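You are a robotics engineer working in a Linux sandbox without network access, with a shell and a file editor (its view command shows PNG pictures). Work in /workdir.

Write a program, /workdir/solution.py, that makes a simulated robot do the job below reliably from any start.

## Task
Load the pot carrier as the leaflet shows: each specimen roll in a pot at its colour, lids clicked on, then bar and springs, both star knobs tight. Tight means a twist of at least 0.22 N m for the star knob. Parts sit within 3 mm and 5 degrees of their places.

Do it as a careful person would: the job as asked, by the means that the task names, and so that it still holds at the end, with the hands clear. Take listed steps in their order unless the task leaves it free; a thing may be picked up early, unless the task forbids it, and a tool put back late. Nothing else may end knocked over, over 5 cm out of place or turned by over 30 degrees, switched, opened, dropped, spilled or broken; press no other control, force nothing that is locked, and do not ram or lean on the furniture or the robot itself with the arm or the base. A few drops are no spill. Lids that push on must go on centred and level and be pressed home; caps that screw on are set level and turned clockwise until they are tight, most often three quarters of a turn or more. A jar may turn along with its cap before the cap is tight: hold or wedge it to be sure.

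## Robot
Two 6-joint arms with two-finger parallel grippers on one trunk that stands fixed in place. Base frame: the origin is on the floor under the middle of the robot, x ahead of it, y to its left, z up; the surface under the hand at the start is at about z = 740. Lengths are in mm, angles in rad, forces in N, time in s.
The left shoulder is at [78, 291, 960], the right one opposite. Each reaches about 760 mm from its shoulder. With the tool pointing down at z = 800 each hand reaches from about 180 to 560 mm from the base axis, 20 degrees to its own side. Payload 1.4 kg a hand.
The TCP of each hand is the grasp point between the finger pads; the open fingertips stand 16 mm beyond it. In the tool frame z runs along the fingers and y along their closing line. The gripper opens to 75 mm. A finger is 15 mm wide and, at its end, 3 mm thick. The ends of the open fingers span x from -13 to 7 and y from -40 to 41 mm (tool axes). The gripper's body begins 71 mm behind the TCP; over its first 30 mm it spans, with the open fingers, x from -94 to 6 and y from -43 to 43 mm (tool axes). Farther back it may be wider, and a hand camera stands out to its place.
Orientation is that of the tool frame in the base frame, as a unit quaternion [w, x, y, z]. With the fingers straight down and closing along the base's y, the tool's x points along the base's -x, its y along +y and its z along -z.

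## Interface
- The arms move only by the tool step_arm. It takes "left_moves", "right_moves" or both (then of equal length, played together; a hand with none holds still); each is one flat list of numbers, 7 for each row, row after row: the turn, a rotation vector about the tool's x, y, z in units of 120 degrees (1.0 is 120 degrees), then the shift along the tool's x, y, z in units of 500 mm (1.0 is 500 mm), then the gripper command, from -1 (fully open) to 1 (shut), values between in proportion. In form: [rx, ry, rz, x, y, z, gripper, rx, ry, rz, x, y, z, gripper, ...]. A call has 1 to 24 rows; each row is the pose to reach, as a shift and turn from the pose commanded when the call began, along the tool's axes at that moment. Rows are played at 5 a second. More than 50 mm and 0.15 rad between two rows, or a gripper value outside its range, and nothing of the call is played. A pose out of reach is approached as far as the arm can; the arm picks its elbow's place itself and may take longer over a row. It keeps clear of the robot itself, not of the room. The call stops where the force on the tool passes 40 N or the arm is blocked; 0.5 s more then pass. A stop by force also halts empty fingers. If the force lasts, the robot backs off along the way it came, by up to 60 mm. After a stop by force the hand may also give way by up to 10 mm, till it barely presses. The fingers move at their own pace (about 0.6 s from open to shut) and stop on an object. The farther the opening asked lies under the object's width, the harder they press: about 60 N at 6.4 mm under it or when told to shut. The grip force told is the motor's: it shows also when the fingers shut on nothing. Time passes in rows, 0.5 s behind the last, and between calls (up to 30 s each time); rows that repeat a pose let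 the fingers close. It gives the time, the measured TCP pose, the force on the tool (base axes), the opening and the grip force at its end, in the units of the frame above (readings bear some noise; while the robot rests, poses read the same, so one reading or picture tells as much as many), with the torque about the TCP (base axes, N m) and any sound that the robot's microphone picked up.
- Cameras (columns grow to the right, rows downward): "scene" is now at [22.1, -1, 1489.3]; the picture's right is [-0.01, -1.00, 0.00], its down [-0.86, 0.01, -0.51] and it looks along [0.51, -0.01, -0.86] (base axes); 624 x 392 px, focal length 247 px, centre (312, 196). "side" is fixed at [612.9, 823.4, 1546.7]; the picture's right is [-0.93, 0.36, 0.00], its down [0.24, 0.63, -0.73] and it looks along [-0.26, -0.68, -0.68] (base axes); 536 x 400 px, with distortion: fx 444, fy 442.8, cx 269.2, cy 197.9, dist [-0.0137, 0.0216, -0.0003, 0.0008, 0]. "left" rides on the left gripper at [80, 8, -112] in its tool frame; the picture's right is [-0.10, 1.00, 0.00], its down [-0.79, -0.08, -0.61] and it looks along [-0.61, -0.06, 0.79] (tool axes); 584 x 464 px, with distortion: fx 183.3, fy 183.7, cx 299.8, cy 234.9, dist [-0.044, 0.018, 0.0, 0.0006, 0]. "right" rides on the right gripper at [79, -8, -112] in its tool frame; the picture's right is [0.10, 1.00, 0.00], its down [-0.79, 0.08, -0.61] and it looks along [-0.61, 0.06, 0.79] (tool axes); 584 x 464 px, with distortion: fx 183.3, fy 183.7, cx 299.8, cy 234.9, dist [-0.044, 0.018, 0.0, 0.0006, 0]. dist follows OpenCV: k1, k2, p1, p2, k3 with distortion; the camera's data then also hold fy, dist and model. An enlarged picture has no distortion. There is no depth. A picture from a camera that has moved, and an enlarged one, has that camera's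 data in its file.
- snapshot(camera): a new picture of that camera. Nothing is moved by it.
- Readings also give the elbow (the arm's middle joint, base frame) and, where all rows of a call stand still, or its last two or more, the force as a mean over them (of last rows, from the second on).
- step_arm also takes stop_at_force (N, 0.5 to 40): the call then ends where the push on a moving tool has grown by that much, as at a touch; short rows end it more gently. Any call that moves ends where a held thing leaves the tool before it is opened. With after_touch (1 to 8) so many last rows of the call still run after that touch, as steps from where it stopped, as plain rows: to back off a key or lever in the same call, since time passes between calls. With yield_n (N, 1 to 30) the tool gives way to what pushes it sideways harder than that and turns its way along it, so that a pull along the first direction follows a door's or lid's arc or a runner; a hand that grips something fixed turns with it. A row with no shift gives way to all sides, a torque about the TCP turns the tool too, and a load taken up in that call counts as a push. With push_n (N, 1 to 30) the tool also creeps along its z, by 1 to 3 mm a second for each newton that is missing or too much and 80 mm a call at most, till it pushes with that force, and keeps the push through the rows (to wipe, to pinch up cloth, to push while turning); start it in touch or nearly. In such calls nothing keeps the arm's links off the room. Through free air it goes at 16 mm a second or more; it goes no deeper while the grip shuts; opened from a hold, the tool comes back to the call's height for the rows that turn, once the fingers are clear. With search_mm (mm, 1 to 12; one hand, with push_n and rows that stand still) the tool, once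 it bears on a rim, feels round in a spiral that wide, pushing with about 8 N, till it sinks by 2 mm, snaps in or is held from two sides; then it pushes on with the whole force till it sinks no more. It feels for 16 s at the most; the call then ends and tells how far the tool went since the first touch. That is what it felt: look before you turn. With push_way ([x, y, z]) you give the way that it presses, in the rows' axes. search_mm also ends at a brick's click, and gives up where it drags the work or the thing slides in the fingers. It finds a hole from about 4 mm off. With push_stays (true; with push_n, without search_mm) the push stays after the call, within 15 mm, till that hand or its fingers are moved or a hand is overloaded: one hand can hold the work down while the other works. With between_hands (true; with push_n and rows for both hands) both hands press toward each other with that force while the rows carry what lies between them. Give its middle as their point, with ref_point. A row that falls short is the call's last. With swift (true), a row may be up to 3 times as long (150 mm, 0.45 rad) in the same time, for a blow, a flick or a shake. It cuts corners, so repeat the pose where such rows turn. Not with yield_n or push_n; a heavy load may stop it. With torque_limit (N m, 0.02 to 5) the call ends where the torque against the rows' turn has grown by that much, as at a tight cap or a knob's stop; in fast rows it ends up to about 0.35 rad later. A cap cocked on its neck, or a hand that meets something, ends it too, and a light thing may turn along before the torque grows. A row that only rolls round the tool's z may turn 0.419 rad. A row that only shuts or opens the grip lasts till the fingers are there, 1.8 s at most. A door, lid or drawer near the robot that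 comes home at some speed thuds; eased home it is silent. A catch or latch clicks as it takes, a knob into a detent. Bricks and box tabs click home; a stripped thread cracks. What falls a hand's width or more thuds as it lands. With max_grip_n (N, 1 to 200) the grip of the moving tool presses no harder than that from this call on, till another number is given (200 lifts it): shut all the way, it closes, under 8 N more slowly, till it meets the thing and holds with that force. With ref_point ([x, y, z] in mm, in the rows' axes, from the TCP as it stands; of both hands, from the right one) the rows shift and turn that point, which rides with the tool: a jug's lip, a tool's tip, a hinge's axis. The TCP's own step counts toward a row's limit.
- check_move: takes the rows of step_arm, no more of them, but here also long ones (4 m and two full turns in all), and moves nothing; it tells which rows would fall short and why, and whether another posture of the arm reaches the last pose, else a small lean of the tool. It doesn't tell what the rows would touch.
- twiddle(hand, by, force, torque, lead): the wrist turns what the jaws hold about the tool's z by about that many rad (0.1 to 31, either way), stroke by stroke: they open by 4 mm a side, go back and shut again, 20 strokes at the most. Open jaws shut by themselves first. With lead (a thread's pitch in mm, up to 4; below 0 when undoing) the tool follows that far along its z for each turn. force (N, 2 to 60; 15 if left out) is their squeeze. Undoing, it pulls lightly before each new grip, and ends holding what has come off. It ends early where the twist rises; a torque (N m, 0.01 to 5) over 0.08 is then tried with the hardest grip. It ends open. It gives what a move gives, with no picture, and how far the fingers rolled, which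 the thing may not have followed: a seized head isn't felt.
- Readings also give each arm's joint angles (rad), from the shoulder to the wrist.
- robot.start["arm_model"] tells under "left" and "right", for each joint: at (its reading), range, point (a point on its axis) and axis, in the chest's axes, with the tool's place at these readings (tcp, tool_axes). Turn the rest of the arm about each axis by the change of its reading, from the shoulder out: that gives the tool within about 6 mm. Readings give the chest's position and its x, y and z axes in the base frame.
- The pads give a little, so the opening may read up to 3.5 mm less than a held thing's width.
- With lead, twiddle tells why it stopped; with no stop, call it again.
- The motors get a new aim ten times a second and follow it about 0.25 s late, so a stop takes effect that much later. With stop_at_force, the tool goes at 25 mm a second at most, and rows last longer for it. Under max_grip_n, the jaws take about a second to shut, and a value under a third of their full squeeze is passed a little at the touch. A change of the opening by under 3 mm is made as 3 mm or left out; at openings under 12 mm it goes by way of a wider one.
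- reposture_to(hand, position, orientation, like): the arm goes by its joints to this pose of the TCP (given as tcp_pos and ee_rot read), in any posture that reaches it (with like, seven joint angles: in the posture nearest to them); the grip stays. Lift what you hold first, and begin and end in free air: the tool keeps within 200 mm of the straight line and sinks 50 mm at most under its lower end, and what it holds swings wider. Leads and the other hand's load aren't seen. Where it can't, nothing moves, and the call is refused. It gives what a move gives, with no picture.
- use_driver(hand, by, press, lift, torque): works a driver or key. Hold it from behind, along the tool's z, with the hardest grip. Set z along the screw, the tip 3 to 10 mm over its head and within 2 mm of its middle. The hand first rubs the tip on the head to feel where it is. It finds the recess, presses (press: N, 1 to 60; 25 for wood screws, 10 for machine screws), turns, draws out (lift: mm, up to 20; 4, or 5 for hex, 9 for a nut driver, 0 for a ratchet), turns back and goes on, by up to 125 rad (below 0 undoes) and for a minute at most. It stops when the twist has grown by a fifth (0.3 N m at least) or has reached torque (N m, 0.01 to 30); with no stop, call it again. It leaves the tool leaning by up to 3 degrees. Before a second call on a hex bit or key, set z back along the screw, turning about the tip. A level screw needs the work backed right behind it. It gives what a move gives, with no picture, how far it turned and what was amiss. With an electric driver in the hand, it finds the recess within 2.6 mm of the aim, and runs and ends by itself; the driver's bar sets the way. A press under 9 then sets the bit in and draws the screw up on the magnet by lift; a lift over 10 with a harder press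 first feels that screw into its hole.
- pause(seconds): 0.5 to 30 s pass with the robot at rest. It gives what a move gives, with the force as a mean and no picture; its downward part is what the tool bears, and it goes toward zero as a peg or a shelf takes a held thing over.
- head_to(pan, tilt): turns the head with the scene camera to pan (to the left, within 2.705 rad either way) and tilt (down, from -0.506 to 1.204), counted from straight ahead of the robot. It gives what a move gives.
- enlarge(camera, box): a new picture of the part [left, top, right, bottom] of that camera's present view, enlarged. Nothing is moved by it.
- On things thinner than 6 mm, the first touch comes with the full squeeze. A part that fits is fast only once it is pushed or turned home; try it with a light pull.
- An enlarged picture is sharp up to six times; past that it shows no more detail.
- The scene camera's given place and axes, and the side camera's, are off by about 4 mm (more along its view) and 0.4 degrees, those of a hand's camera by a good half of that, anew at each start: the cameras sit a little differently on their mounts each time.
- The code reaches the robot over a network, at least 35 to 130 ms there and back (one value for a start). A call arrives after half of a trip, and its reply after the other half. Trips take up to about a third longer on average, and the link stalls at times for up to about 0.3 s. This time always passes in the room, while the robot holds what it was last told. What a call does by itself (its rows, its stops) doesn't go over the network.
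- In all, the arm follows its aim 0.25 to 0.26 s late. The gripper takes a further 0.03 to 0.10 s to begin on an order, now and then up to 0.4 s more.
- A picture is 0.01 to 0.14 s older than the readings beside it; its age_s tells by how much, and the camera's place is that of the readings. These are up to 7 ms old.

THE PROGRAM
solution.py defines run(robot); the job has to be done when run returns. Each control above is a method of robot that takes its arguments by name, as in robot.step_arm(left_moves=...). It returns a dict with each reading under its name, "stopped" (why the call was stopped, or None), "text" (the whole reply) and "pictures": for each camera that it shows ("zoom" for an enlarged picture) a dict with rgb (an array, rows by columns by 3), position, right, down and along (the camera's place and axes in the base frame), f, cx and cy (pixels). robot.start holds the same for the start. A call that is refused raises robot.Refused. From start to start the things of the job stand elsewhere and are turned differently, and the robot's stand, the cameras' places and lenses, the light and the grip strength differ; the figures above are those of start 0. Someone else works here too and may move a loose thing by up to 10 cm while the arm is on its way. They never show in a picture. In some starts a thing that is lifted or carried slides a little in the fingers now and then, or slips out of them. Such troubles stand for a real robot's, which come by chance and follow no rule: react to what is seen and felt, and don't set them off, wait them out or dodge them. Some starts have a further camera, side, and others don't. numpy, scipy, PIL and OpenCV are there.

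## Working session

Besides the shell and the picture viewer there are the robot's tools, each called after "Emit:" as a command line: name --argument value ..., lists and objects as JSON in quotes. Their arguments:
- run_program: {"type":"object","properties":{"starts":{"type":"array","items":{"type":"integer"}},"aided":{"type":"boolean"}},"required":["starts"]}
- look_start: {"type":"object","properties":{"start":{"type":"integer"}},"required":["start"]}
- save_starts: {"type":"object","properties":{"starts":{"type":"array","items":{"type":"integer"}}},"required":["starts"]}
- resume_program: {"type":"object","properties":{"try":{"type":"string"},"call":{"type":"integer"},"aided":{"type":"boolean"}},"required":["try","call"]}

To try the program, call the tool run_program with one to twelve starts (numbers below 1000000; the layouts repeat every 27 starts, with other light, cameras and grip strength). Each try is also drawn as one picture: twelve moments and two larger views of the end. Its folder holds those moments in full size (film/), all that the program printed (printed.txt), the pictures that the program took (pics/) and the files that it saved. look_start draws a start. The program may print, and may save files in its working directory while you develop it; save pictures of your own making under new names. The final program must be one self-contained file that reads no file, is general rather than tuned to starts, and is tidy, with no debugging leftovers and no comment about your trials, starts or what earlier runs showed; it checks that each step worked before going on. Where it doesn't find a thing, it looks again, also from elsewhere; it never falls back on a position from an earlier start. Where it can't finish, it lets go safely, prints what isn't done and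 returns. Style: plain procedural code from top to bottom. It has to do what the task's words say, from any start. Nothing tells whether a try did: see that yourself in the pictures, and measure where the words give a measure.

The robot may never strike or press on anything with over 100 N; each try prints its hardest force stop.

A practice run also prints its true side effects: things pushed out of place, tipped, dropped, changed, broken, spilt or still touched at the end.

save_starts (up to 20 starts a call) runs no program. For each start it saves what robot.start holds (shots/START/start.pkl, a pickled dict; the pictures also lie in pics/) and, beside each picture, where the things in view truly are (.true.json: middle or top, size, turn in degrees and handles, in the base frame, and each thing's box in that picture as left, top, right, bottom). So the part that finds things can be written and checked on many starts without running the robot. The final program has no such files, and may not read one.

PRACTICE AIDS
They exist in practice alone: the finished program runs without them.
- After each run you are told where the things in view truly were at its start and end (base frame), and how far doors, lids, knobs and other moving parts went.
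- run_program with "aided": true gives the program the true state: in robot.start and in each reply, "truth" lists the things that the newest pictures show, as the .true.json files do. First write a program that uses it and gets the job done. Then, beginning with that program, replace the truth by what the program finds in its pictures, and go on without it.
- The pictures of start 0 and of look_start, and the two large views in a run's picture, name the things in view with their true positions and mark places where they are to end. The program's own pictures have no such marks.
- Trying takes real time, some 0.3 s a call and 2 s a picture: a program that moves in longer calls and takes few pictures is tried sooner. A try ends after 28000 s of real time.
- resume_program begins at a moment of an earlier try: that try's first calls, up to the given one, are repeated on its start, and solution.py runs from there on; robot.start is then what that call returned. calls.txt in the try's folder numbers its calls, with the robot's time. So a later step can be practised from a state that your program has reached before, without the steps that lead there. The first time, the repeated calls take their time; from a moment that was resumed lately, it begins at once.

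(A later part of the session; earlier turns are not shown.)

```bash
cd /workdir && cat src/d_search.py src/e_plan.py
```

```text
# ----------------------------------------------------------------------------
# Searching the bench for parts whose place is not known
# ----------------------------------------------------------------------------

CELL = 3.0
BENCH = np.stack(np.meshgrid(np.arange(0, 1050, CELL), np.arange(-810, 930, CELL), indexing="ij"), -1)
SPOT = {"pot": (20, 79), "lid": (27, 10), "roll": (17, 35), "spring": (9, 10), "knob": (17, 20)}  # radius, height


def from_above(views, name, height):
    """A channel of these pictures, laid out on the bench's grid at a height over it; NaN where none shows it."""
    cells = np.dstack([BENCH, np.full(BENCH.shape[:2], TABLE + height)])
    total, weight = np.zeros(BENCH.shape[:2]), np.zeros(BENCH.shape[:2])
    for view in views:
        local = apply(inverse(camera_frame(view)[0]), cells)
        pixels = to_pixels(view, local)
        seen = in_picture(view, pixels) & (local[..., 2] > 45) & (sample_at(robot_mask(view), pixels) == 0)
        total += seen * view["focal"][0] ** 4 * sample_at(channel(view, name), pixels)
        weight += seen * view["focal"][0] ** 4
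    return np.where(weight > 0, total / np.maximum(weight, 1), np.nan).astype(np.float32)


def spots(views, name, radius, height, least=0.04, count=40):
    """Places where a channel shows a patch of about this radius, the clearest first."""
    image = from_above(views, name, height)
    known = np.isfinite(image).astype(np.float32)
    inner, outer = (cv2.GaussianBlur(np.nan_to_num(image), (0, 0), width * radius / CELL)
                    / np.maximum(cv2.GaussianBlur(known, (0, 0), width * radius / CELL), 0.01) for width in (0.55, 1.3))
    strength = (inner - outer) * known
    peaks = (strength > least) & (strength == cv2.dilate(strength, np.ones((5, 5))))
    return BENCH[peaks][np.argsort(-strength[peaks])[:count]]


def on_bench(place, yaw=0.0):
    return pose(turn(2, yaw), [place[0], place[1], TABLE])


def carrier_guesses(views):
    """Poses and label colours for which three or four coloured patches stand in a row like the labels."""
    patches = [(colour, place) for colour in COLOURS for place in spots(views, colour, 10, PLATE_TOP, 0.03, 20)]
    guesses = []
    for (_, first), (_, second) in itertools.permutations(patches, 2):
        span, along = np.linalg.norm(second - first), unit(second - first)
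        steps = round(span / 72)
        if steps not in (2, 3) or abs(span - 72 * steps) > 9 or along[0] * first[1] - along[1] * first[0] < 0:
            continue
        for start in range(4 - steps):
            slots = (first + second) / 2 + np.outer(np.arange(4) - start - steps / 2, 72 * along)
            nearest = [min((np.linalg.norm(place - slot), colour) for colour, place in patches) for slot in slots]
            colours = [colour if miss < 9 else None for miss, colour in nearest]
            absent = [colour for colour in COLOURS if colour not in colours]
            if len(absent) == colours.count(None) < 2:
                frame = on_bench(slots.mean(0), np.arctan2(along[1], along[0])) @ shift(y=-LABEL_Y)
                guesses.append((len(absent), frame, [colour or absent[0] for colour in colours]))
    return [guess[1:] for guess in sorted(guesses, key=lambda guess: guess[0])[:12]]


def bar_guesses(views):
    """The poses at which a red strip as long as the bar stands out most."""
    image = np.nan_to_num(from_above(views, "red", 10))
    offsets = np.stack(np.meshgrid(*[np.arange(-68, 69) * CELL] * 2, indexing="ij"), -1)
    best = []
    for yaw in np.radians(np.arange(-180, 0, 2)):
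        along, across = np.abs(offsets @ turn(2, yaw)[:2, :2]).transpose(2, 0, 1)
        inside, around = (along < 182) & (across < 14), (along < 200) & (across < 30)
        kernel = (inside / inside.sum() - 0.7 * (around & ~inside) / (around & ~inside).sum()).astype(np.float32)
        strength = cv2.filter2D(np.minimum(image, 0.35), -1, kernel, borderType=cv2.BORDER_CONSTANT)
        best.append((strength.max(), on_bench(BENCH.reshape(-1, 2)[strength.argmax()], yaw)))
    return [(frame, ()) for _, frame in sorted(best, key=lambda entry: -entry[0])[:2]]


def slide_to_fit(views, name):
    """Slide a part over the bench to where its first outline fits best; returns that fit's score and pose."""
    best = 0.0, where(name)
    for view in views:
        for line in visible_outlines(view, [name]):
            if line["shape"] is things[name]["shapes"][0] and len(line["depth"]) > 0.5 * line["total"]:
                slope = line["slopes"].mean(0)[:2].T
                move, score = best_move(view, line, slope @ slope.T * 6.0**2)
                score *= min(1.0, 0.55 + 0.5 * len(line["depth"]) / line["total"]) * (0.9 if view["focal"][0] < 400 else 1)
                if score > best[0]:
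                    best = score, shift(*np.linalg.solve(slope, move)) @ where(name)
    return best


def try_guess(views, name, frame):
    """Fit a part to the pictures from a guessed pose; returns the share of its outline that is found."""
    put(name, None, frame, ON_TABLE * 5 + [0, 0, 0, 0, 0, 0.03 * (things[name]["kind"] in ("bar", "carrier"))])
    shares = np.array([fit_view(view, [name])[name] for view in views])
    return shares.prod(1).sum() / max(shares[:, 0].sum(), 0.6)


def part_guesses(views, name, near, spread):
    """The poses at which a round part's outline fits best, with a liking for those near a place."""
    scored = []
    for place in spots(views, things[name]["shapes"][0]["channel"], *SPOT[things[name]["kind"]]):
        put(name, None, on_bench(place), np.zeros(6))
        if stands_free(name) and np.linalg.norm(place - near[:2]) < 1.7 * spread:
            score, frame = slide_to_fit(views, name)
            scored.append((score - 0.75 * max(np.linalg.norm((frame[:3, 3] - near)[:2]) / spread - 1, 0), frame))
    scored.sort(key=lambda entry: -entry[0])
    if DEBUG: VERBOSE and log('  guesses', name, [(round(float(s), 2), f[:2, 3].round().tolist()) for s, f in scored[:3]])
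    return [(frame, things[name]["colours"]) for score, frame in scored[:3] if score > 0.5]


def search(views, name, kind, colours=(), near=None):
    """Look for a part in pictures taken from one place; it joins the known things if it is found."""
    add_thing(name, kind, np.eye(4), np.zeros(6), colours)
    if kind in SPOT:
        guesses = part_guesses(views, name, *((where("carrier")[:3, 3], 450) if near is None else (near, 110)))
    else:
        guesses = carrier_guesses(views) if kind == "carrier" else bar_guesses(views)
    before = belief["mean"].copy(), belief["cov"].copy()
    for frame, labels in guesses:
        add_thing(name, kind, frame, np.zeros(6), labels)
        share = try_guess(views, name, frame)
        if DEBUG: VERBOSE and log('  share', name, round(share, 2))
        if share > {"roll": 0.55, "carrier": 0.87}.get(kind, 0.7) and stands_free(name):
            return True
        belief["mean"], belief["cov"] = before[0].copy(), before[1].copy()
    del things[name]
    return False


def stands_free(name):
    """Whether a part is within the arms' range and does not stand inside another."""
    place = where(name)[:3, 3]
    if min(np.linalg.norm((place - shoulder(hand))[:2]) for hand in SIDE) > 820:
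        return False
    return all(solid_distance(solid, apply(inverse(where(other)), [place + 6 * UP]))[0] > 0.5 * SIZE.get(things[name]["kind"], (0,))[0]
               for other in things if other != name for solid in things[other]["solids"])


def solid_distance(solid, points):
    """Signed distance of points from a solid, all in the solid's frame."""
    if len(solid) == 2:
        beyond = np.maximum(solid[0] - points, points - solid[1])
    else:
        x, y, radius, bottom, top = solid
        beyond = np.stack([np.hypot(points[..., 0] - x, points[..., 1] - y) - radius,
                           np.maximum(bottom - points[..., 2], points[..., 2] - top)], -1)
    return np.sqrt(np.square(np.maximum(beyond, 0)).sum(-1)) + np.minimum(beyond.max(-1), 0)


def map_clutter(views):
    """Heights that anything other than the job's parts can have, from where the bench does not look plain."""
    busy = np.nan_to_num(from_above(views, "busy", 0)) > 0.33
    eye = camera_frame(views[0])[0][:3, 3]
    own = np.zeros(busy.shape, np.uint8)
    for name in things:
        for solid in things[name]["solids"]:
            corners = apply(where(name), corners_of(solid, 9))
            shadow = eye[:2] + (corners[:, :2] - eye[:2]) * (eye[2] - TABLE) / (eye[2] - corners[:, 2:])
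            cv2.fillConvexPoly(own, cv2.convexHull(((shadow - BENCH[0, 0]) / CELL)[:, ::-1].round().astype(np.int32)), 1)
    depth = (BENCH - where("carrier")[:2, 3]) @ where("carrier")[:2, 1]
    front = min(apply(inverse(where("carrier")), where(name)[:3, 3])[1] for name in things)
    busy = (busy & (own == 0) & (depth > front - 15)).astype(np.uint8)
    _, labels, stats, _ = cv2.connectedComponentsWithStats(busy)
    solid = ((stats[:, cv2.CC_STAT_AREA] > 30)[labels] & (busy > 0)).astype(np.uint8)
    solid = cv2.morphologyEx(solid, cv2.MORPH_CLOSE, cv2.getStructuringElement(cv2.MORPH_ELLIPSE, (25, 25)))
    solid = cv2.morphologyEx(solid, cv2.MORPH_OPEN, np.ones((4, 4)))
    heights, standing = np.zeros(busy.shape, np.uint8), solid > 0
    for height in range(10, 251, 10):
        heights[standing] = height
        shadow = eye[:2] + (BENCH - eye[:2]) * (eye[2] - TABLE) / (eye[2] - TABLE - height)
        standing &= sample_at(solid, ((shadow - BENCH[0, 0]) / CELL)[..., ::-1]) > 0
    return heights


def corners_of(solid, swell):
    """Points that span a solid, swollen sideways and upwards."""
    if len(solid) == 2:
        (x0, y0, bottom), (x1, y1, top) = solid
        return block((x0 - swell, x1 + swell), (y0 - swell, y1 + swell), (bottom, top + swell))
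    x, y, radius, bottom, top = solid
    return lathe([(radius + swell, bottom), (radius + swell, top + swell)], x, y)
# ----------------------------------------------------------------------------
# Planning: which hand takes a part how, and by which way it travels
# ----------------------------------------------------------------------------

MARGINS = (2, 4.5, 8, 14)  # clearances (mm) that are told apart
CROWDING = (np.inf, 3.0, 1.0, 0.3, 12.0)  # price of coming nearer than each; the last is for touching clutter
STRAIGHT = -np.arctan2(LINKS[2, 0], LINKS[2, 2])  # elbow angle of the stretched arm
PAD = 10.0  # parts are held this far beyond the TCP
BACK_OFF = 42.0  # the open hand comes and goes by this much along its fingers
GRIP = {  # height of the pads on the part, opening of the hand, squeeze (N), mass (kg)
    "pot": (62.0, 60.0, 45, 0.16), "roll": (55.0, 46.0, 15, 0.005), "lid": (10.5, 67.0, 30, 0.02),
    "spring": (12.0, 32.0, 15, 0.008), "knob": (18.5, 50.0, 50, 0.015), "bar": (10.0, 40.0, 60, 0.38),
}
ROBOT_BODY = [((-200, -420, 0), (135, 420, 130)), (60, 300, 62, 0, 240), (60, -300, 62, 0, 240)]

room = {}  # heights of the clutter, swollen by each margin


def note_clutter(heights):
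    fine = cv2.resize(heights, None, fx=CELL, fy=CELL, interpolation=cv2.INTER_NEAREST)
    room["clutter"] = np.array([np.zeros_like(fine)] + [cv2.dilate(fine, np.ones((2 * int(margin) + 5,) * 2, np.uint8))
                                                        for margin in MARGINS[1:]] + [cv2.dilate(fine, np.ones((5, 5), np.uint8))])


def relief(*without):
    """Height maps (1 mm cells) of all that stands on the bench, one for each margin."""
    maps = room["clutter"].copy()
    solids = [(shift(z=TABLE), solid) for solid in ROBOT_BODY]
    solids += [(where(name), solid) for name in things if name not in without and things[name]["parent"] not in SIDE
               for solid in things[name]["solids"]]
    for layer, margin in zip(maps, MARGINS):
        drawn = np.zeros_like(layer)
        for corners in sorted((apply(frame, corners_of(solid, margin)) for frame, solid in solids), key=lambda c: c[:, 2].max()):
            hull = cv2.convexHull((8 * (corners[:, :2] - BENCH[0, 0]))[:, ::-1].round().astype(np.int32))
            cv2.fillConvexPoly(drawn, hull, int(np.clip(round(corners[:, 2].max() - TABLE), 0, 255)), shift=3)
        np.maximum(layer, drawn, out=layer)
    return maps


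def skin(low, high, spacing):
    """Points on the faces of a box."""
    points = block(*[np.linspace(a, b, int(np.ceil((b - a) / spacing)) + 1) for a, b in zip(low, high)])
    return points[np.any(np.isclose(points, low) | np.isclose(points, high), 1)]


def hand_points(hand, opening):
    """Points on the fingers, and on the body, wrist and camera of a hand, in its tool frame."""
    finger = []
    for z in (16, 11, 6, 0, -7, -14, -22, -30, -38, -46, -52, -62):
        low, high, thick = (np.interp(-z, -FINGER[:, 0], FINGER[:, column]) for column in (1, 2, 3))
        ring = skin((low, 0, z - 1), (high, thick, z + 1), 7 if z > -25 else 11)
        finger.append(ring[np.isclose(ring[:, 2], z + 1) & (np.isclose(ring[:, 0], low) | np.isclose(ring[:, 0], high)
                                                            | np.isclose(ring[:, 1], 0) | np.isclose(ring[:, 1], thick))] - UP)
    finger = np.vstack(finger) + [0, opening / 2, 0]
    lens = np.array([89, 9 * SIDE[hand], -127])
    wrist = np.vstack([circle(radius, z, -44, count=14) for radius, z in ((33, -100), (33, -120), (50, -140), (55, -166), (45, -195))])
    stalk = np.vstack([skin(place - 9, place + 9, 18) for place in np.linspace([-5, 0, -135], lens, 6)])
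    body = np.vstack([skin((-96, -45, -88), (8, 45, -60), 14), skin(lens - 19, lens + 19, 10), stalk, wrist])
    return np.vstack([finger, finger * [1, -1, 1], body])


def held_points(hand):
    """Points on the underside of whatever a hand holds, in its tool frame."""
    points = [np.zeros((0, 3))]
    for name, thing in things.items():
        if thing["parent"] == hand and thing["kind"] in SIZE:
            radius = SIZE[thing["kind"]][0]
            under = (skin((-182, -14, 0), (182, 14, 0), 7) if thing["kind"] == "bar"
                     else np.vstack([circle(r, 0, count=int(r) + 1) for r in np.arange(radius, 0, -7)]))
            points.append(apply(inverse(where(hand)) @ where(name), under))
    return np.vstack(points)


def crowding(maps, tools, points):
    """For each tool pose, the price of how near these points on the tool come to other things."""
    tools, price = np.asarray(tools, np.float32), np.zeros(len(tools))
    placed = points.astype(np.float32) @ tools[:, :3, :3].transpose(0, 2, 1) + tools[:, None, :3, 3]
    rows, columns = (np.clip(placed[..., axis] - BENCH[0, 0, axis] + 0.5, 0, maps.shape[axis + 1] - 1).astype(np.int32) for axis in (0, 1))
    cells = rows * maps.shape[2] + columns
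    for layer, charge in zip(maps, CROWDING):
        hit = np.any(layer.ravel()[cells] > np.minimum(placed[..., 2] - TABLE, 255), 1)
        price[hit] = np.maximum(price[hit], charge)
    return price


def strain(hand, tool):
    """Price of a tool pose for the arm: it rises towards the joint stops and the stretched arm."""
    q = solve_joints(hand, tool)
    spare = -1 if q is None else joint_room(q - value((hand, "offset")))
    if spare < 0.04 or q[2] < STRAIGHT + 0.16:
        return np.inf
    return 4 * max(0.3 - spare, 0) + 5 * max(STRAIGHT + 0.65 - q[2], 0)


def pinch(point, yaw, lean, cant=0.0):
    """The tool pose that has this point between its pads."""
    return hand_pose(point, yaw, lean, cant) @ shift(z=-PAD)


def grip_prices(hand, maps, tools, opening, rise):
    """Price of coming to each of these poses along the fingers and of leaving it upwards (or the reverse)."""
    ways = np.array([[tool, tool @ shift(z=-BACK_OFF / 3), tool @ shift(z=-BACK_OFF / 1.5), tool @ shift(z=-BACK_OFF),
                      shift(z=rise / 2) @ tool, shift(z=rise) @ tool] for tool in tools])
    price = np.array([strain(hand, way[0]) for way in ways], float)
    for index in np.flatnonzero(np.isfinite(price)):
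        price[index] = max(price[index], strain(hand, ways[index, 3]), strain(hand, ways[index, 5]))
    points = hand_points(hand, opening)
    for stage in range(ways.shape[1]):
        alive = np.flatnonzero(np.isfinite(price))
        if len(alive):
            price[alive] += crowding(maps, ways[alive, stage], points) * (0.5 if stage == 0 else 0.15)
    return price


def grips_at(maps, kind, point, rise, hands=tuple(SIDE), leans=range(0, 80, 5)):
    """For each hand and lean (degrees) that can hold a round part here, the least price and the yaw for it."""
    options = {}
    offsets = np.radians(np.arange(-108, 109, 12))
    for hand in hands:
        yaws = bearing(hand, point) + offsets
        for lean in leans:
            tools = [pinch(point, yaw, np.radians(lean)) for yaw in yaws]
            price = grip_prices(hand, maps, tools, GRIP[kind][1], rise) + 0.25 * offsets**2 + 0.8 * np.radians(lean) ** 2
            if np.isfinite(price.min()):
                options[hand, lean] = price.min(), yaws[price.argmin()]
    return options


def best_carry(taking, leaving):
    """The cheapest (price, hand, lean, yaw for taking) that suits both ends of a carry."""
    both = [(price + leaving[key][0], *key, yaw) for key, (price, yaw) in taking.items() if key in leaving]
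    return min(both, default=(np.inf, None, None, None))


def free_places(maps, radius):
    """Places among the parts with room for one more, the roomiest first."""
    taken = (maps[1:].max(0)[::4, ::4] > 0).astype(np.uint8)
    space = 4 * cv2.distanceTransform(1 - taken, cv2.DIST_L2, 5)
    places = apply(where("carrier"), block(range(-390, 391, 30), range(-210, 61, 30), [0]))
    cells = np.clip((places[:, :2] - BENCH[0, 0]) / 4, 0, np.array(space.shape) - 1).astype(int)
    return [place for place, free in zip(places, space[cells[:, 0], cells[:, 1]]) if free > radius + 22]


def plan_carry(name, goal, rise):
    """How to take a round part towards its goal: hand, lean, yaw, and a place to set it down on the way (or None)."""
    kind, maps = things[name]["kind"], relief(name)
    grip, start = GRIP[kind][0] * UP, where(name)[:3, 3]
    taking, leaving = grips_at(maps, kind, start + grip, 12), grips_at(maps, kind, goal + grip, rise)
    best = (*best_carry(taking, leaving), None)
    if taking and leaving and best[0] > min(taking.values())[0] + min(leaving.values())[0] + 4:
        first, second = min(taking, key=taking.get)[0], min(leaving, key=leaving.get)[0]
        handy = lambda place: sum((np.linalg.norm((place - shoulder(hand))[:2]) - 420) ** 2 for hand in (first, second))
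        tried = []
        for place in sorted(free_places(maps, SIZE[kind][0]), key=handy):
            if len(tried) < 5 and all(np.linalg.norm(place - other) > 55 for other in tried):
                tried.append(place)
                between = grips_at(maps, kind, place + grip, 12, {first, second})
                there = best_carry(taking, between)
                best = min(best, (there[0] + best_carry(between, leaving)[0] + 2, *there[1:], place), key=lambda plan: plan[0])
    return best


def lifted(hand, tool, rise, back=0.0):
    """Joint angles for a tool pose raised, and drawn in towards the shoulder by at least this much, to stay in reach."""
    inward = unit((shoulder(hand) - tool[:3, 3])[:2])
    for distance in np.arange(back, 260, 10):
        moved = shift(*(distance * inward), rise) @ tool
        if np.isfinite(strain(hand, moved)):
            return solve_joints(hand, moved)
    return None


def between(first, second, step):
    """Joint angles on the straight way from first to second, about step mm apart at the hand."""
    count = int(np.ceil(np.linalg.norm((second - first) * [520, 480, 400, 280, 250, 200]) / step)) + 1
    return np.linspace(first, second, count + 1)[1:]


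def plan_way(hand, start, goal, opening):
    """The corners, in joint angles, of a low way between two poses that keeps the hand and its load clear."""
    maps, points = relief(), np.vstack([hand_points(hand, opening), held_points(hand)])
    ends = [forward(hand, q) for q in (start, goal)]
    best = np.inf, None
    for back, level in itertools.product((0, 70, 140), np.arange(min(end[2, 3] for end in ends), 1140, 18)):
        corners = [q if level <= end[2, 3] and not back else lifted(hand, end, max(level - end[2, 3], 0), back)
                   for q, end in zip((start, goal), ends)]
        if any(corner is None for corner in corners):
            continue
        corners = [start, *corners, goal]
        price = level / 2000 + back / 500
        for number in (1, 0, 2):
            if price < best[0]:
                way = np.array([forward(hand, q) for q in between(corners[number], corners[number + 1], 9)])
                from_ends = np.min([np.linalg.norm(way[:, :3, 3] - end[:3, 3], axis=1) for end in ends], 0)
                charge = np.minimum(crowding(maps, way, points), 100) * np.clip(from_ends / 30, 0.02, 1)
                price += charge.max() * (4 if number == 1 else 1)
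        best = min(best, (price, corners), key=lambda way: way[0])
    return best


def touch_options(maps, point, hands=tuple(SIDE)):
    """Prices, hands and tool poses for putting the shut fingertips on a point from above."""
    options, corners = [], block((-7, 6), (-3, 3), [16.5])
    for hand in hands:
        tools = []
        for tilt, roll in itertools.product(np.radians(np.arange(0, 66, 4)), np.radians([0, -45, 45, -80, 80])):
            rotation = turn(2, bearing(hand, point)) @ turn(1, -tilt) @ POINT_DOWN @ turn(2, roll)
            share = np.exp(-2 * (corners - corners.mean(0)) @ rotation[2])
            tools.append(pose(rotation, point - rotation @ (share @ corners / share.sum())))
        prices = grip_prices(hand, maps, [shift(z=3) @ tool for tool in tools], 0, 20)
        options += [(price, hand, tool) for price, tool in zip(prices, tools) if np.isfinite(price)]
    return options


def plan_drag(name):
    """How to draw a lid to where it can be taken: the hand, its pose on the lid, and the shift; None if there is no way."""
    maps, start = relief(name), where(name)[:3, 3]
    hand = min(SIDE, key=lambda hand: np.linalg.norm(start - shoulder(hand)))
    inward = np.r_[unit((shoulder(hand) - start)[:2]), 0]
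    touches = touch_options(maps, start + 10 * inward + SIZE["lid"][1] * UP, [hand])
    rim, fingers, best = circle(SIZE["lid"][0], 1), hand_points(hand, 0), (np.inf, None)
    for angle, length in itertools.product(np.radians([0, 25, -25, 50, -50, 75, -75]), (40, 70, 100, 130)):
        way = np.outer(np.linspace(0.2, 1, 5), length * turn(2, angle) @ inward)
        price = 0.3 * abs(angle) + length / 200 + crowding(maps, [shift(*(start + step)) for step in way], rim).max()
        if touches and price < best[0]:
            moving = [touch + crowding(maps, [shift(*step) @ tool for step in way], fingers).max() + strain(hand, shift(*way[-1]) @ tool)
                      for touch, _, tool in touches]
            taking = grips_at(maps, "lid", start + way[-1] + GRIP["lid"][0] * UP, 12, [hand], range(10, 46, 5))
            price += min(moving) + min(taking.values(), default=(np.inf,))[0]
            best = min(best, (price, (hand, touches[np.argmin(moving)][2], way[-1])), key=lambda plan: plan[0])
    if DEBUG: log('   drag plan', best[0], best[1] and best[1][2])
    return best[1]


def bar_grip(flip, lean):
    """The tool pose for taking the lying bar; its far finger keeps to the middle of the gap before the carrier."""
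    frame = where("bar")
    frame = frame if frame[:3, 0] @ where("carrier")[:3, 0] > 0 else frame @ pose(turn(2, np.pi))
    gap = solid_distance(things["carrier"]["solids"][-1], apply(inverse(where("carrier")), frame[:3, 3])) - SIZE["bar"][0]
    aside = max(GRIP["bar"][1] / 2 - SIZE["bar"][0] - max(gap - 3, 3) / 2, 0)
    return frame @ pinch([0, -aside, GRIP["bar"][0]], flip, lean)


def over_posts(height, cant, flip):
    """A pose of the bar on the posts' line, its top rolled towards the robot."""
    return where("carrier") @ shift(z=height) @ pose(turn(0, cant) @ turn(2, flip))


def plan_bar():
    """The hand, the way round and the lean by which the bar gets over the posts with the least cant."""
    lying, bare, best = relief(), relief("bar"), (np.inf, None)
    for layer, margin in zip(lying, MARGINS):
        layer[layer <= PLATE_TOP + margin + 1] = 0
    cants = np.radians(np.arange(0, 13))
    for hand, flip, lean in itertools.product(SIDE, (0, np.pi), np.radians(np.arange(-28, 45, 4))):
        grip = pinch(GRIP["bar"][0] * UP, 0, lean)
        taking = grip_prices(hand, lying, [bar_grip(flip, lean)], GRIP["bar"][1], 12)[0]
        leaving = grip_prices(hand, bare, [over_posts(BAR_SEAT, cant, flip) @ grip for cant in cants], GRIP["bar"][1], POST_TOP + 4 - BAR_SEAT)
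        price = taking + leaving + 30 * cants + 2 * lean**2
        best = min(best, (price.min(), (hand, flip, lean, cants[price.argmin()])), key=lambda plan: plan[0])
    if DEBUG: log('bar plan', round(best[0], 2), best[1] and (best[1][0], np.degrees(best[1][1:])))
    require(best[1], "the bar is out of reach")
    return best[1]


def easy_run(prices, limit):
    """The first and the last index of the run of prices under a limit that holds the lowest."""
    first = last = prices.argmin()
    while first > 0 and prices[first - 1] < limit:
        first -= 1
    while last < len(prices) - 1 and prices[last + 1] < limit:
        last += 1
    return first, last


def plan_strokes(name):
    """The hand and the lean that can turn a knob on its post farthest, and the least and the greatest yaw."""
    maps, point, plans = relief(name), where(name)[:3, 3] + GRIP["knob"][0] * UP, []
    for hand, lean in itertools.product(SIDE, np.radians(np.arange(0, 66, 5))):
        yaws = bearing(hand, point) + np.radians(np.arange(-108, 109, 9))
        prices = grip_prices(hand, maps, [pinch(point, yaw, lean) for yaw in yaws], GRIP["knob"][1], 8)
        if np.isfinite(prices.min()):
            first, last = easy_run(prices, max(prices.min() + 0.7, 1.2))
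            plans.append((prices.min() + lean - (yaws[last] - yaws[first]), hand, lean, yaws[first], yaws[last]))
    require(plans, f"the {name} is out of reach")
    if DEBUG: log('stroke plan', round(min(plans)[0], 2), min(plans)[1], np.degrees(min(plans)[2:]))
    return min(plans)[1:]
```

```bash
cd /workdir && cat src/f_motion.py src/g_survey.py
```

```text
# ----------------------------------------------------------------------------
# Moving and looking
# ----------------------------------------------------------------------------

LAG = np.radians([0.18, 0.3, 0.25, 0.2, 0.15, 0.12])  # friction holds each joint this far behind its aim
STIFFNESS = np.array([80, 80, 80, 10, 10, 10.0])  # N m per rad
WRIST_TORQUE = 0.85  # N m; a wrist joint that has to hold much more counts as blocked
WIDEST = 75.0
HEAD_TILT = 0.97

link = {}  # the robot, the last reply with readings, and the number of snaps heard


def read_joints(reply, hand):
    angles, side = reply[hand + "_joint angles"], SIDE[hand]
    q = np.array([-side * angles[0], angles[1], angles[3] - np.pi / 2, angles[4] - np.pi / 2,
                  side * (angles[5] - np.pi / 2), side * angles[6]])
    finer = solve_joints(hand, pose(forward(hand, q)[:3, :3], reply[hand + "_tcp_pos"]))
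    return q if finer is None else finer


def take_in(reply):
    link["reply"] = reply
    link["snaps"] += any(line.startswith("heard") and ("snap" in line or "click" in line) for line in reply["text"].splitlines())
    for hand in SIDE:
        q = read_joints(reply, hand)
        if np.abs(q - arms[hand]["q"]).max() > 0.0008:
            note_joints(hand, q)
        arms[hand]["opening"] = reply[hand + "_gripper_width"]
    return reply


def connect(robot):
    link.update(robot=robot, reply=robot.start, snaps=0)
    start_belief()
    for hand in SIDE:
        q, opening = read_joints(robot.start, hand), robot.start[hand + "_gripper_width"]
        arms[hand] = {"q": q, "goal": q, "aim": forward(hand, q), "sag": np.zeros(6), "way": np.zeros(6),
                      "opening": opening, "asked": opening, "load": 0.0}
        HAND_CAMERA[hand] = inverse(forward(hand, q)) @ make_view(hand, robot.start["pictures"][hand])["pose"]


def motor_angles(hand, q):
    """The angles that the motors have to read for the joints to stand truly at q."""
    return q - joint_errors(hand, q)[0] - value((hand, "play"))


def joints_now(hand):
    return arms[hand]["q"] + joint_errors(hand, arms[hand]["q"])[0] + value((hand, "play"))


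def poses_between(first, second, step, angle=0.12):
    """Poses on the straight way from first to second, at most step mm and this angle apart."""
    twist, way = vector_of(first[:3, :3].T @ second[:3, :3]), second[:3, 3] - first[:3, 3]
    count = max(1, int(np.ceil(max(np.linalg.norm(way) / step, np.linalg.norm(twist) / angle))))
    return [pose(second[:3, :3] @ rotation_of(-left * twist), second[:3, 3] - left * way) for left in np.arange(count)[::-1] / count]


def send(hand, aims, **options):
    """Play commanded tool poses; returns the last reply."""
    arm = arms[hand]
    aims = [step for first, second in zip([arm["aim"], *aims], aims) for step in poses_between(first, second, 45, 0.14)]
    for first in range(0, len(aims), 24):
        steps = [inverse(arm["aim"]) @ aim for aim in aims[first:first + 24]]
        rows = [[*vector_of(step[:3, :3]) / np.radians(120), *step[:3, 3] / 500, 1 - 2 * arm["asked"] / WIDEST] for step in steps]
        reply = take_in(link["robot"].step_arm(**{hand + "_moves": np.ravel(rows).tolist()}, **options))
        arm["aim"] = aims[first:first + 24][-1]
        if DEBUG: trace(hand, len(rows), options, reply)
        if reply["stopped"]:
            arm.update(aim=forward(hand, arm["q"]), goal=arm["q"], sag=np.zeros(6), way=np.zeros(6))
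            break
    return reply


def levers(hand, q):
    """Joint torques per unit of force (N) and of torque (N m) that the pads exert."""
    tool, points, axes = chain(hand, q)
    return np.hstack([np.cross(axes, apply(tool, [0, 0, PAD]) - points) / 1000, axes])


def give(hand, q, push):
    """How far the aims must lie beyond the joints to bear the load and push down, aslant if the wrist is too weak."""
    per_newton = levers(hand, q)[:, :3]
    slant = np.zeros(2)
    if push * np.abs(per_newton[3:5, 2]).max() > WRIST_TORQUE:
        slant = np.linalg.lstsq(per_newton[3:5, :2], per_newton[3:5, 2])[0] * (push - WRIST_TORQUE / np.abs(per_newton[3:5, 2]).max())
    return per_newton @ [*slant, 9.81 * arms[hand]["load"] - push] / STIFFNESS


def drive(hand, path, free=True, push=0.0):
    """Take the motors through these angles, pushing down with a force; in free air their sag is learnt anew."""
    arm, aims, last = arms[hand], [], arms[hand]["q"] if free else arms[hand]["goal"]
    for goal in path:
        arm["way"] = np.clip(arm["way"] + 4 * (goal - last) / LAG, -1, 1)
        aims.append(forward(hand, goal + arm["sag"] + LAG * arm["way"] + give(hand, goal, push)))
        last = goal
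    arm["goal"] = last
    reply = send(hand, [*aims, aims[-1]])
    if free:
        arm["sag"] = arm["sag"] + 0.7 * np.clip(arm["goal"] - arm["q"], -0.06, 0.06)
    return reply


def glide(hand, corners, step=28):
    """Go through the air by straight stretches in joint angles, easing in and out of each."""
    path, corners = [], [joints_now(hand), *corners]
    for first, second in zip(corners, corners[1:]):
        if np.abs(second - first).max() > 0.01:
            shares = np.linspace(0, 1, len(between(first, second, step)) + 3)[1:]
            path += [motor_angles(hand, first + (second - first) * (share - 0.1 * np.sin(2 * np.pi * share))) for share in [*shares, 1]]
    require(not (path and drive(hand, path)["stopped"]), f"the {hand} arm was stopped on its way")


def follow(hand, tools, free=True, push=0.0):
    """Take the tool through these poses, as far as it can reach."""
    path = itertools.takewhile(lambda q: joint_room(q) > -0.1, (solve_joints(hand, tool) for tool in tools))
    return drive(hand, [motor_angles(hand, q) for q in path] or [arms[hand]["q"]], free, push)


def slide(hand, tool, step=6, free=True, push=0.0):
    """Move the tool in a straight line to a pose."""
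    start = where(hand) if free else forward(hand, arms[hand]["goal"] + joints_now(hand) - arms[hand]["q"])
    return follow(hand, poses_between(start, tool, step, 0.06), free, push)


def miss(hand, tool):
    """How far (mm) the pads are from where they would be at this pose; a turn counts a little."""
    error = inverse(tool @ shift(z=PAD)) @ where(hand) @ shift(z=PAD)
    return np.linalg.norm([*error[:3, 3], *(40 * vector_of(error[:3, :3]))])


def settle(hand, tool, tolerance=0.7):
    """Move to a pose nearby, and correct until the readings agree with it."""
    for attempt in range(7):
        if miss(hand, tool) < tolerance * (1 + 0.12 * attempt):
            break
        slide(hand, tool)
    if DEBUG: log('   settle', attempt, round(miss(hand, tool), 2))


def set_grip(hand, opening, **options):
    arms[hand]["asked"] = opening
    return send(hand, [arms[hand]["aim"]] * (6 if options else 3), **options)


def picture(camera, box=None):
    """A new picture, or an enlarged part of one."""
    if box is None:
        view = make_view(camera, link["robot"].snapshot(camera=camera)["pictures"][camera])
    else:
        view = make_view(camera, link["robot"].enlarge(camera=camera, box=[float(edge) for edge in box])["pictures"]["zoom"])
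    if camera in SIDE:
        q = solve_joints(camera, view["pose"] @ inverse(HAND_CAMERA[camera]))
        if q is not None and np.abs(q - arms[camera]["q"]).max() < 0.02:
            note_joints(camera, q)
    if DEBUG: record(view)
    return view


def box_around(view, points):
    """The part of a picture, shaped like the whole, that shows these places; None if enlarging would gain little."""
    pixels = to_pixels(view, apply(inverse(camera_frame(view)[0]), points))
    low, high = np.clip(pixels.min(0), 0, view["size"]), np.clip(pixels.max(0), 0, view["size"])
    size = view["size"] * max(np.max((high - low) / view["size"]), 1 / 6)
    corner = np.clip((low + high - size) / 2, 0, view["size"] - size)
    return [*corner, *(corner + size)] if size[0] < 0.75 * view["size"][0] else None


def look(hand, places, radius):
    """Fit the known parts to a hand's picture, then to an enlarged one of these places; returns how well each shows."""
    view = picture(hand)
    support = fit_view(view, list(things))
    if DEBUG: show(view)
    box = box_around(view, np.vstack([circle(radius, 0, count=12) + place for place in places]))
    if box is not None:
        view = picture(hand, box)
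        closer = fit_view(view, list(things))
        if DEBUG: show(view)
        support = {name: closer[name] if closer[name][0] > 0.8 * support[name][0] else support[name] for name in support}
    if DEBUG: log('   look', view['number'], {n: tuple(np.round(s, 2).tolist()) for n, s in support.items() if s[0] > .3 and (s[1] < .6 or min(np.linalg.norm(where(n)[:3, 3] - p) for p in places) < 70)})
    return support


def turn_head(pan):
    if np.abs(np.array(link["reply"]["head pan, tilt"]) - [pan, HEAD_TILT]).max() > 0.03:
        take_in(link["robot"].head_to(pan=float(pan), tilt=HEAD_TILT))


def look_from_head(place, radius):
    """Fit the known parts to an enlarged picture of a place from the head; returns it, and how well each part shows."""
    turn_head(np.arctan2(*where("carrier")[1::-1, 3]))
    view = picture("scene", box_around(picture("scene"), circle(radius, 0, count=12) + place))
    support = fit_view(view, list(things))
    if DEBUG: show(view); log('   head', view['number'], {n: tuple(np.round(s, 2).tolist()) for n, s in support.items() if s[0] > .15 and things[n]['parent'] is not None})
    return view, support


def travel(hand, q):
    """Go to these joint angles by a way that is clear of all that stands on the bench."""
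    require(q is not None, f"the {hand} hand cannot get there")
    price, corners = plan_way(hand, joints_now(hand), q, max(arms[hand]["opening"], arms[hand]["asked"]))
    if DEBUG: log('   way', round(price, 2), corners and [forward(hand, c)[:3, 3].round().tolist() for c in corners])
    require(corners, f"the {hand} hand has no clear way")
    glide(hand, corners[1:])
# ----------------------------------------------------------------------------
# Getting to know the bench and the arms
# ----------------------------------------------------------------------------

PARK = np.array([2.1, 0.0, 0.1, -0.1, 0.0, 0.0])
PARTS = {"carrier": ("carrier", ()), "bar": ("bar", ()),
         **{f"{kind} {number + 1}": (kind, ()) for kind, count in (("pot", 4), ("lid", 4), ("spring", 2), ("knob", 2))
            for number in range(count)},
         **{f"{colour} roll": ("roll", (colour,)) for colour in COLOURS}}


def park(hand):
    """Swing an arm out of the way, and out of the head's view."""
    goal, q = PARK * [SIDE[hand], 1, 1, 1, 1, 1], joints_now(hand)
    if np.abs(goal - q).max() < 0.15:
        return
    if room:
        travel(hand, goal)
    else:
        glide(hand, [lifted(hand, where(hand), max(1010 - where(hand)[2, 3], 0)), np.r_[q[0], goal[1:]], goal])


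def scene_views(pan):
    """The head's picture of the bench, and six enlarged parts of it."""
    turn_head(pan)
    whole = picture("scene")
    return [whole] + [picture("scene", np.tile(whole["size"], 2) * [left, top, left + 0.32, top + 0.32])
                      for left in (0.065, 0.34, 0.615) for top in (0.18, 0.435)]


def shows(support, least=0.55):
    """Whether a part was found where it is believed to be, or was too much hidden to tell."""
    return support[0] < 0.25 or support[1] > least


def survey():
    """Find every part that is not yet known, or no longer lies where it did; look to both sides if need be."""
    for hand in SIDE:
        park(hand)
    ahead = np.arctan2(*where("carrier")[1::-1, 3]) if "carrier" in things else link["reply"]["head pan, tilt"][0]
    last_seen = {}
    for number, pan in enumerate(ahead + np.array([0, 0.5, -0.5, 1.0, -1.0])):
        views = scene_views(pan)
        loose = [name for name in things if things[name]["parent"] is None and name != "carrier"]
        if number == 0 and loose:
            for name in loose:
                loosen(name, ON_TABLE * 1.5 + [0, 0, 0, 0, 0, 0.01 * (name == "bar")])
            supports = [fit_view(view, list(things)) for view in views]
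            for name in loose:
                shares = np.array([support[name] for support in supports])
                if shares.prod(1).sum() < 0.5 * max(shares[:, 0].sum(), 0.5):
                    last_seen[name] = where(name)[:3, 3]
                    del things[name]
        for name, (kind, colours) in PARTS.items():
            if name not in things and (name == "carrier" or "carrier" in things):
                if not (name in last_seen and search(views, name, kind, colours, last_seen[name])):
                    search(views, name, kind, colours)
                if DEBUG: (VERBOSE or name in last_seen or name not in things) and log('  found', name, name in things and where(name)[:2, 3], last_seen.get(name))
        if number == 0 or not room:
            first_views = views
        if "carrier" in things:
            note_clutter(map_clutter(first_views))
        if DEBUG: [(fit_view(v, list(things)), show(v)) for v in views[:1]]
        if all(name in things for name in PARTS):
            return
    raise RuntimeError("cannot find: " + ", ".join(name for name in PARTS if name not in things))


def calibrate(hand):
    """Learn an arm's errors and its camera's mount from pictures of the bench and of its own fingertips."""
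    middle = where("carrier")[:3, 3]
    ahead, distance = bearing(hand, middle), np.linalg.norm((middle - shoulder(hand))[:2])
    for swing, share, height, yaw, lean in ((0.3, 0.6, 270, -0.7, 0.15), (0, 0.75, 210, 0, 0.35), (-0.1, 0.8, 200, 0.7, 0.3)):
        direction = ahead + swing * SIDE[hand]
        place = shoulder(hand) + turn(2, direction) @ [min(share * distance, 440), 0, TABLE + height - shoulder(hand)[2]]
        travel(hand, lifted(hand, hand_pose(place, direction + yaw * SIDE[hand], lean), 0))
        look(hand, [apply(where("carrier"), [x, -40, 20]) for x in POST_X], 30)
    add_thing("fingertips", "fingertips", np.eye(4), np.zeros(6))
    put("fingertips", hand, np.eye(4), [0.1, 0.1, 0.1, 0, 0, 0])
    view = picture(hand)
    view = picture(hand, box_around(view, apply(where(hand), block((-25, 15), (-50, 50), (0, 20)))))
    view["mask"] = np.zeros(view["size"][::-1], np.uint8)
    fit_view(view, ["fingertips"])
    if DEBUG: show(view); log('  calibrated', hand, np.degrees(value((hand, 'offset'))), value((hand, 'mount')))
    del things["fingertips"]
    arms[hand]["calibrated"] = True


def use(hand):
    """Make way for a hand, and calibrate it the first time."""
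    park("right" if hand == "left" else "left")
    if "calibrated" not in arms[hand]:
        calibrate(hand)
```

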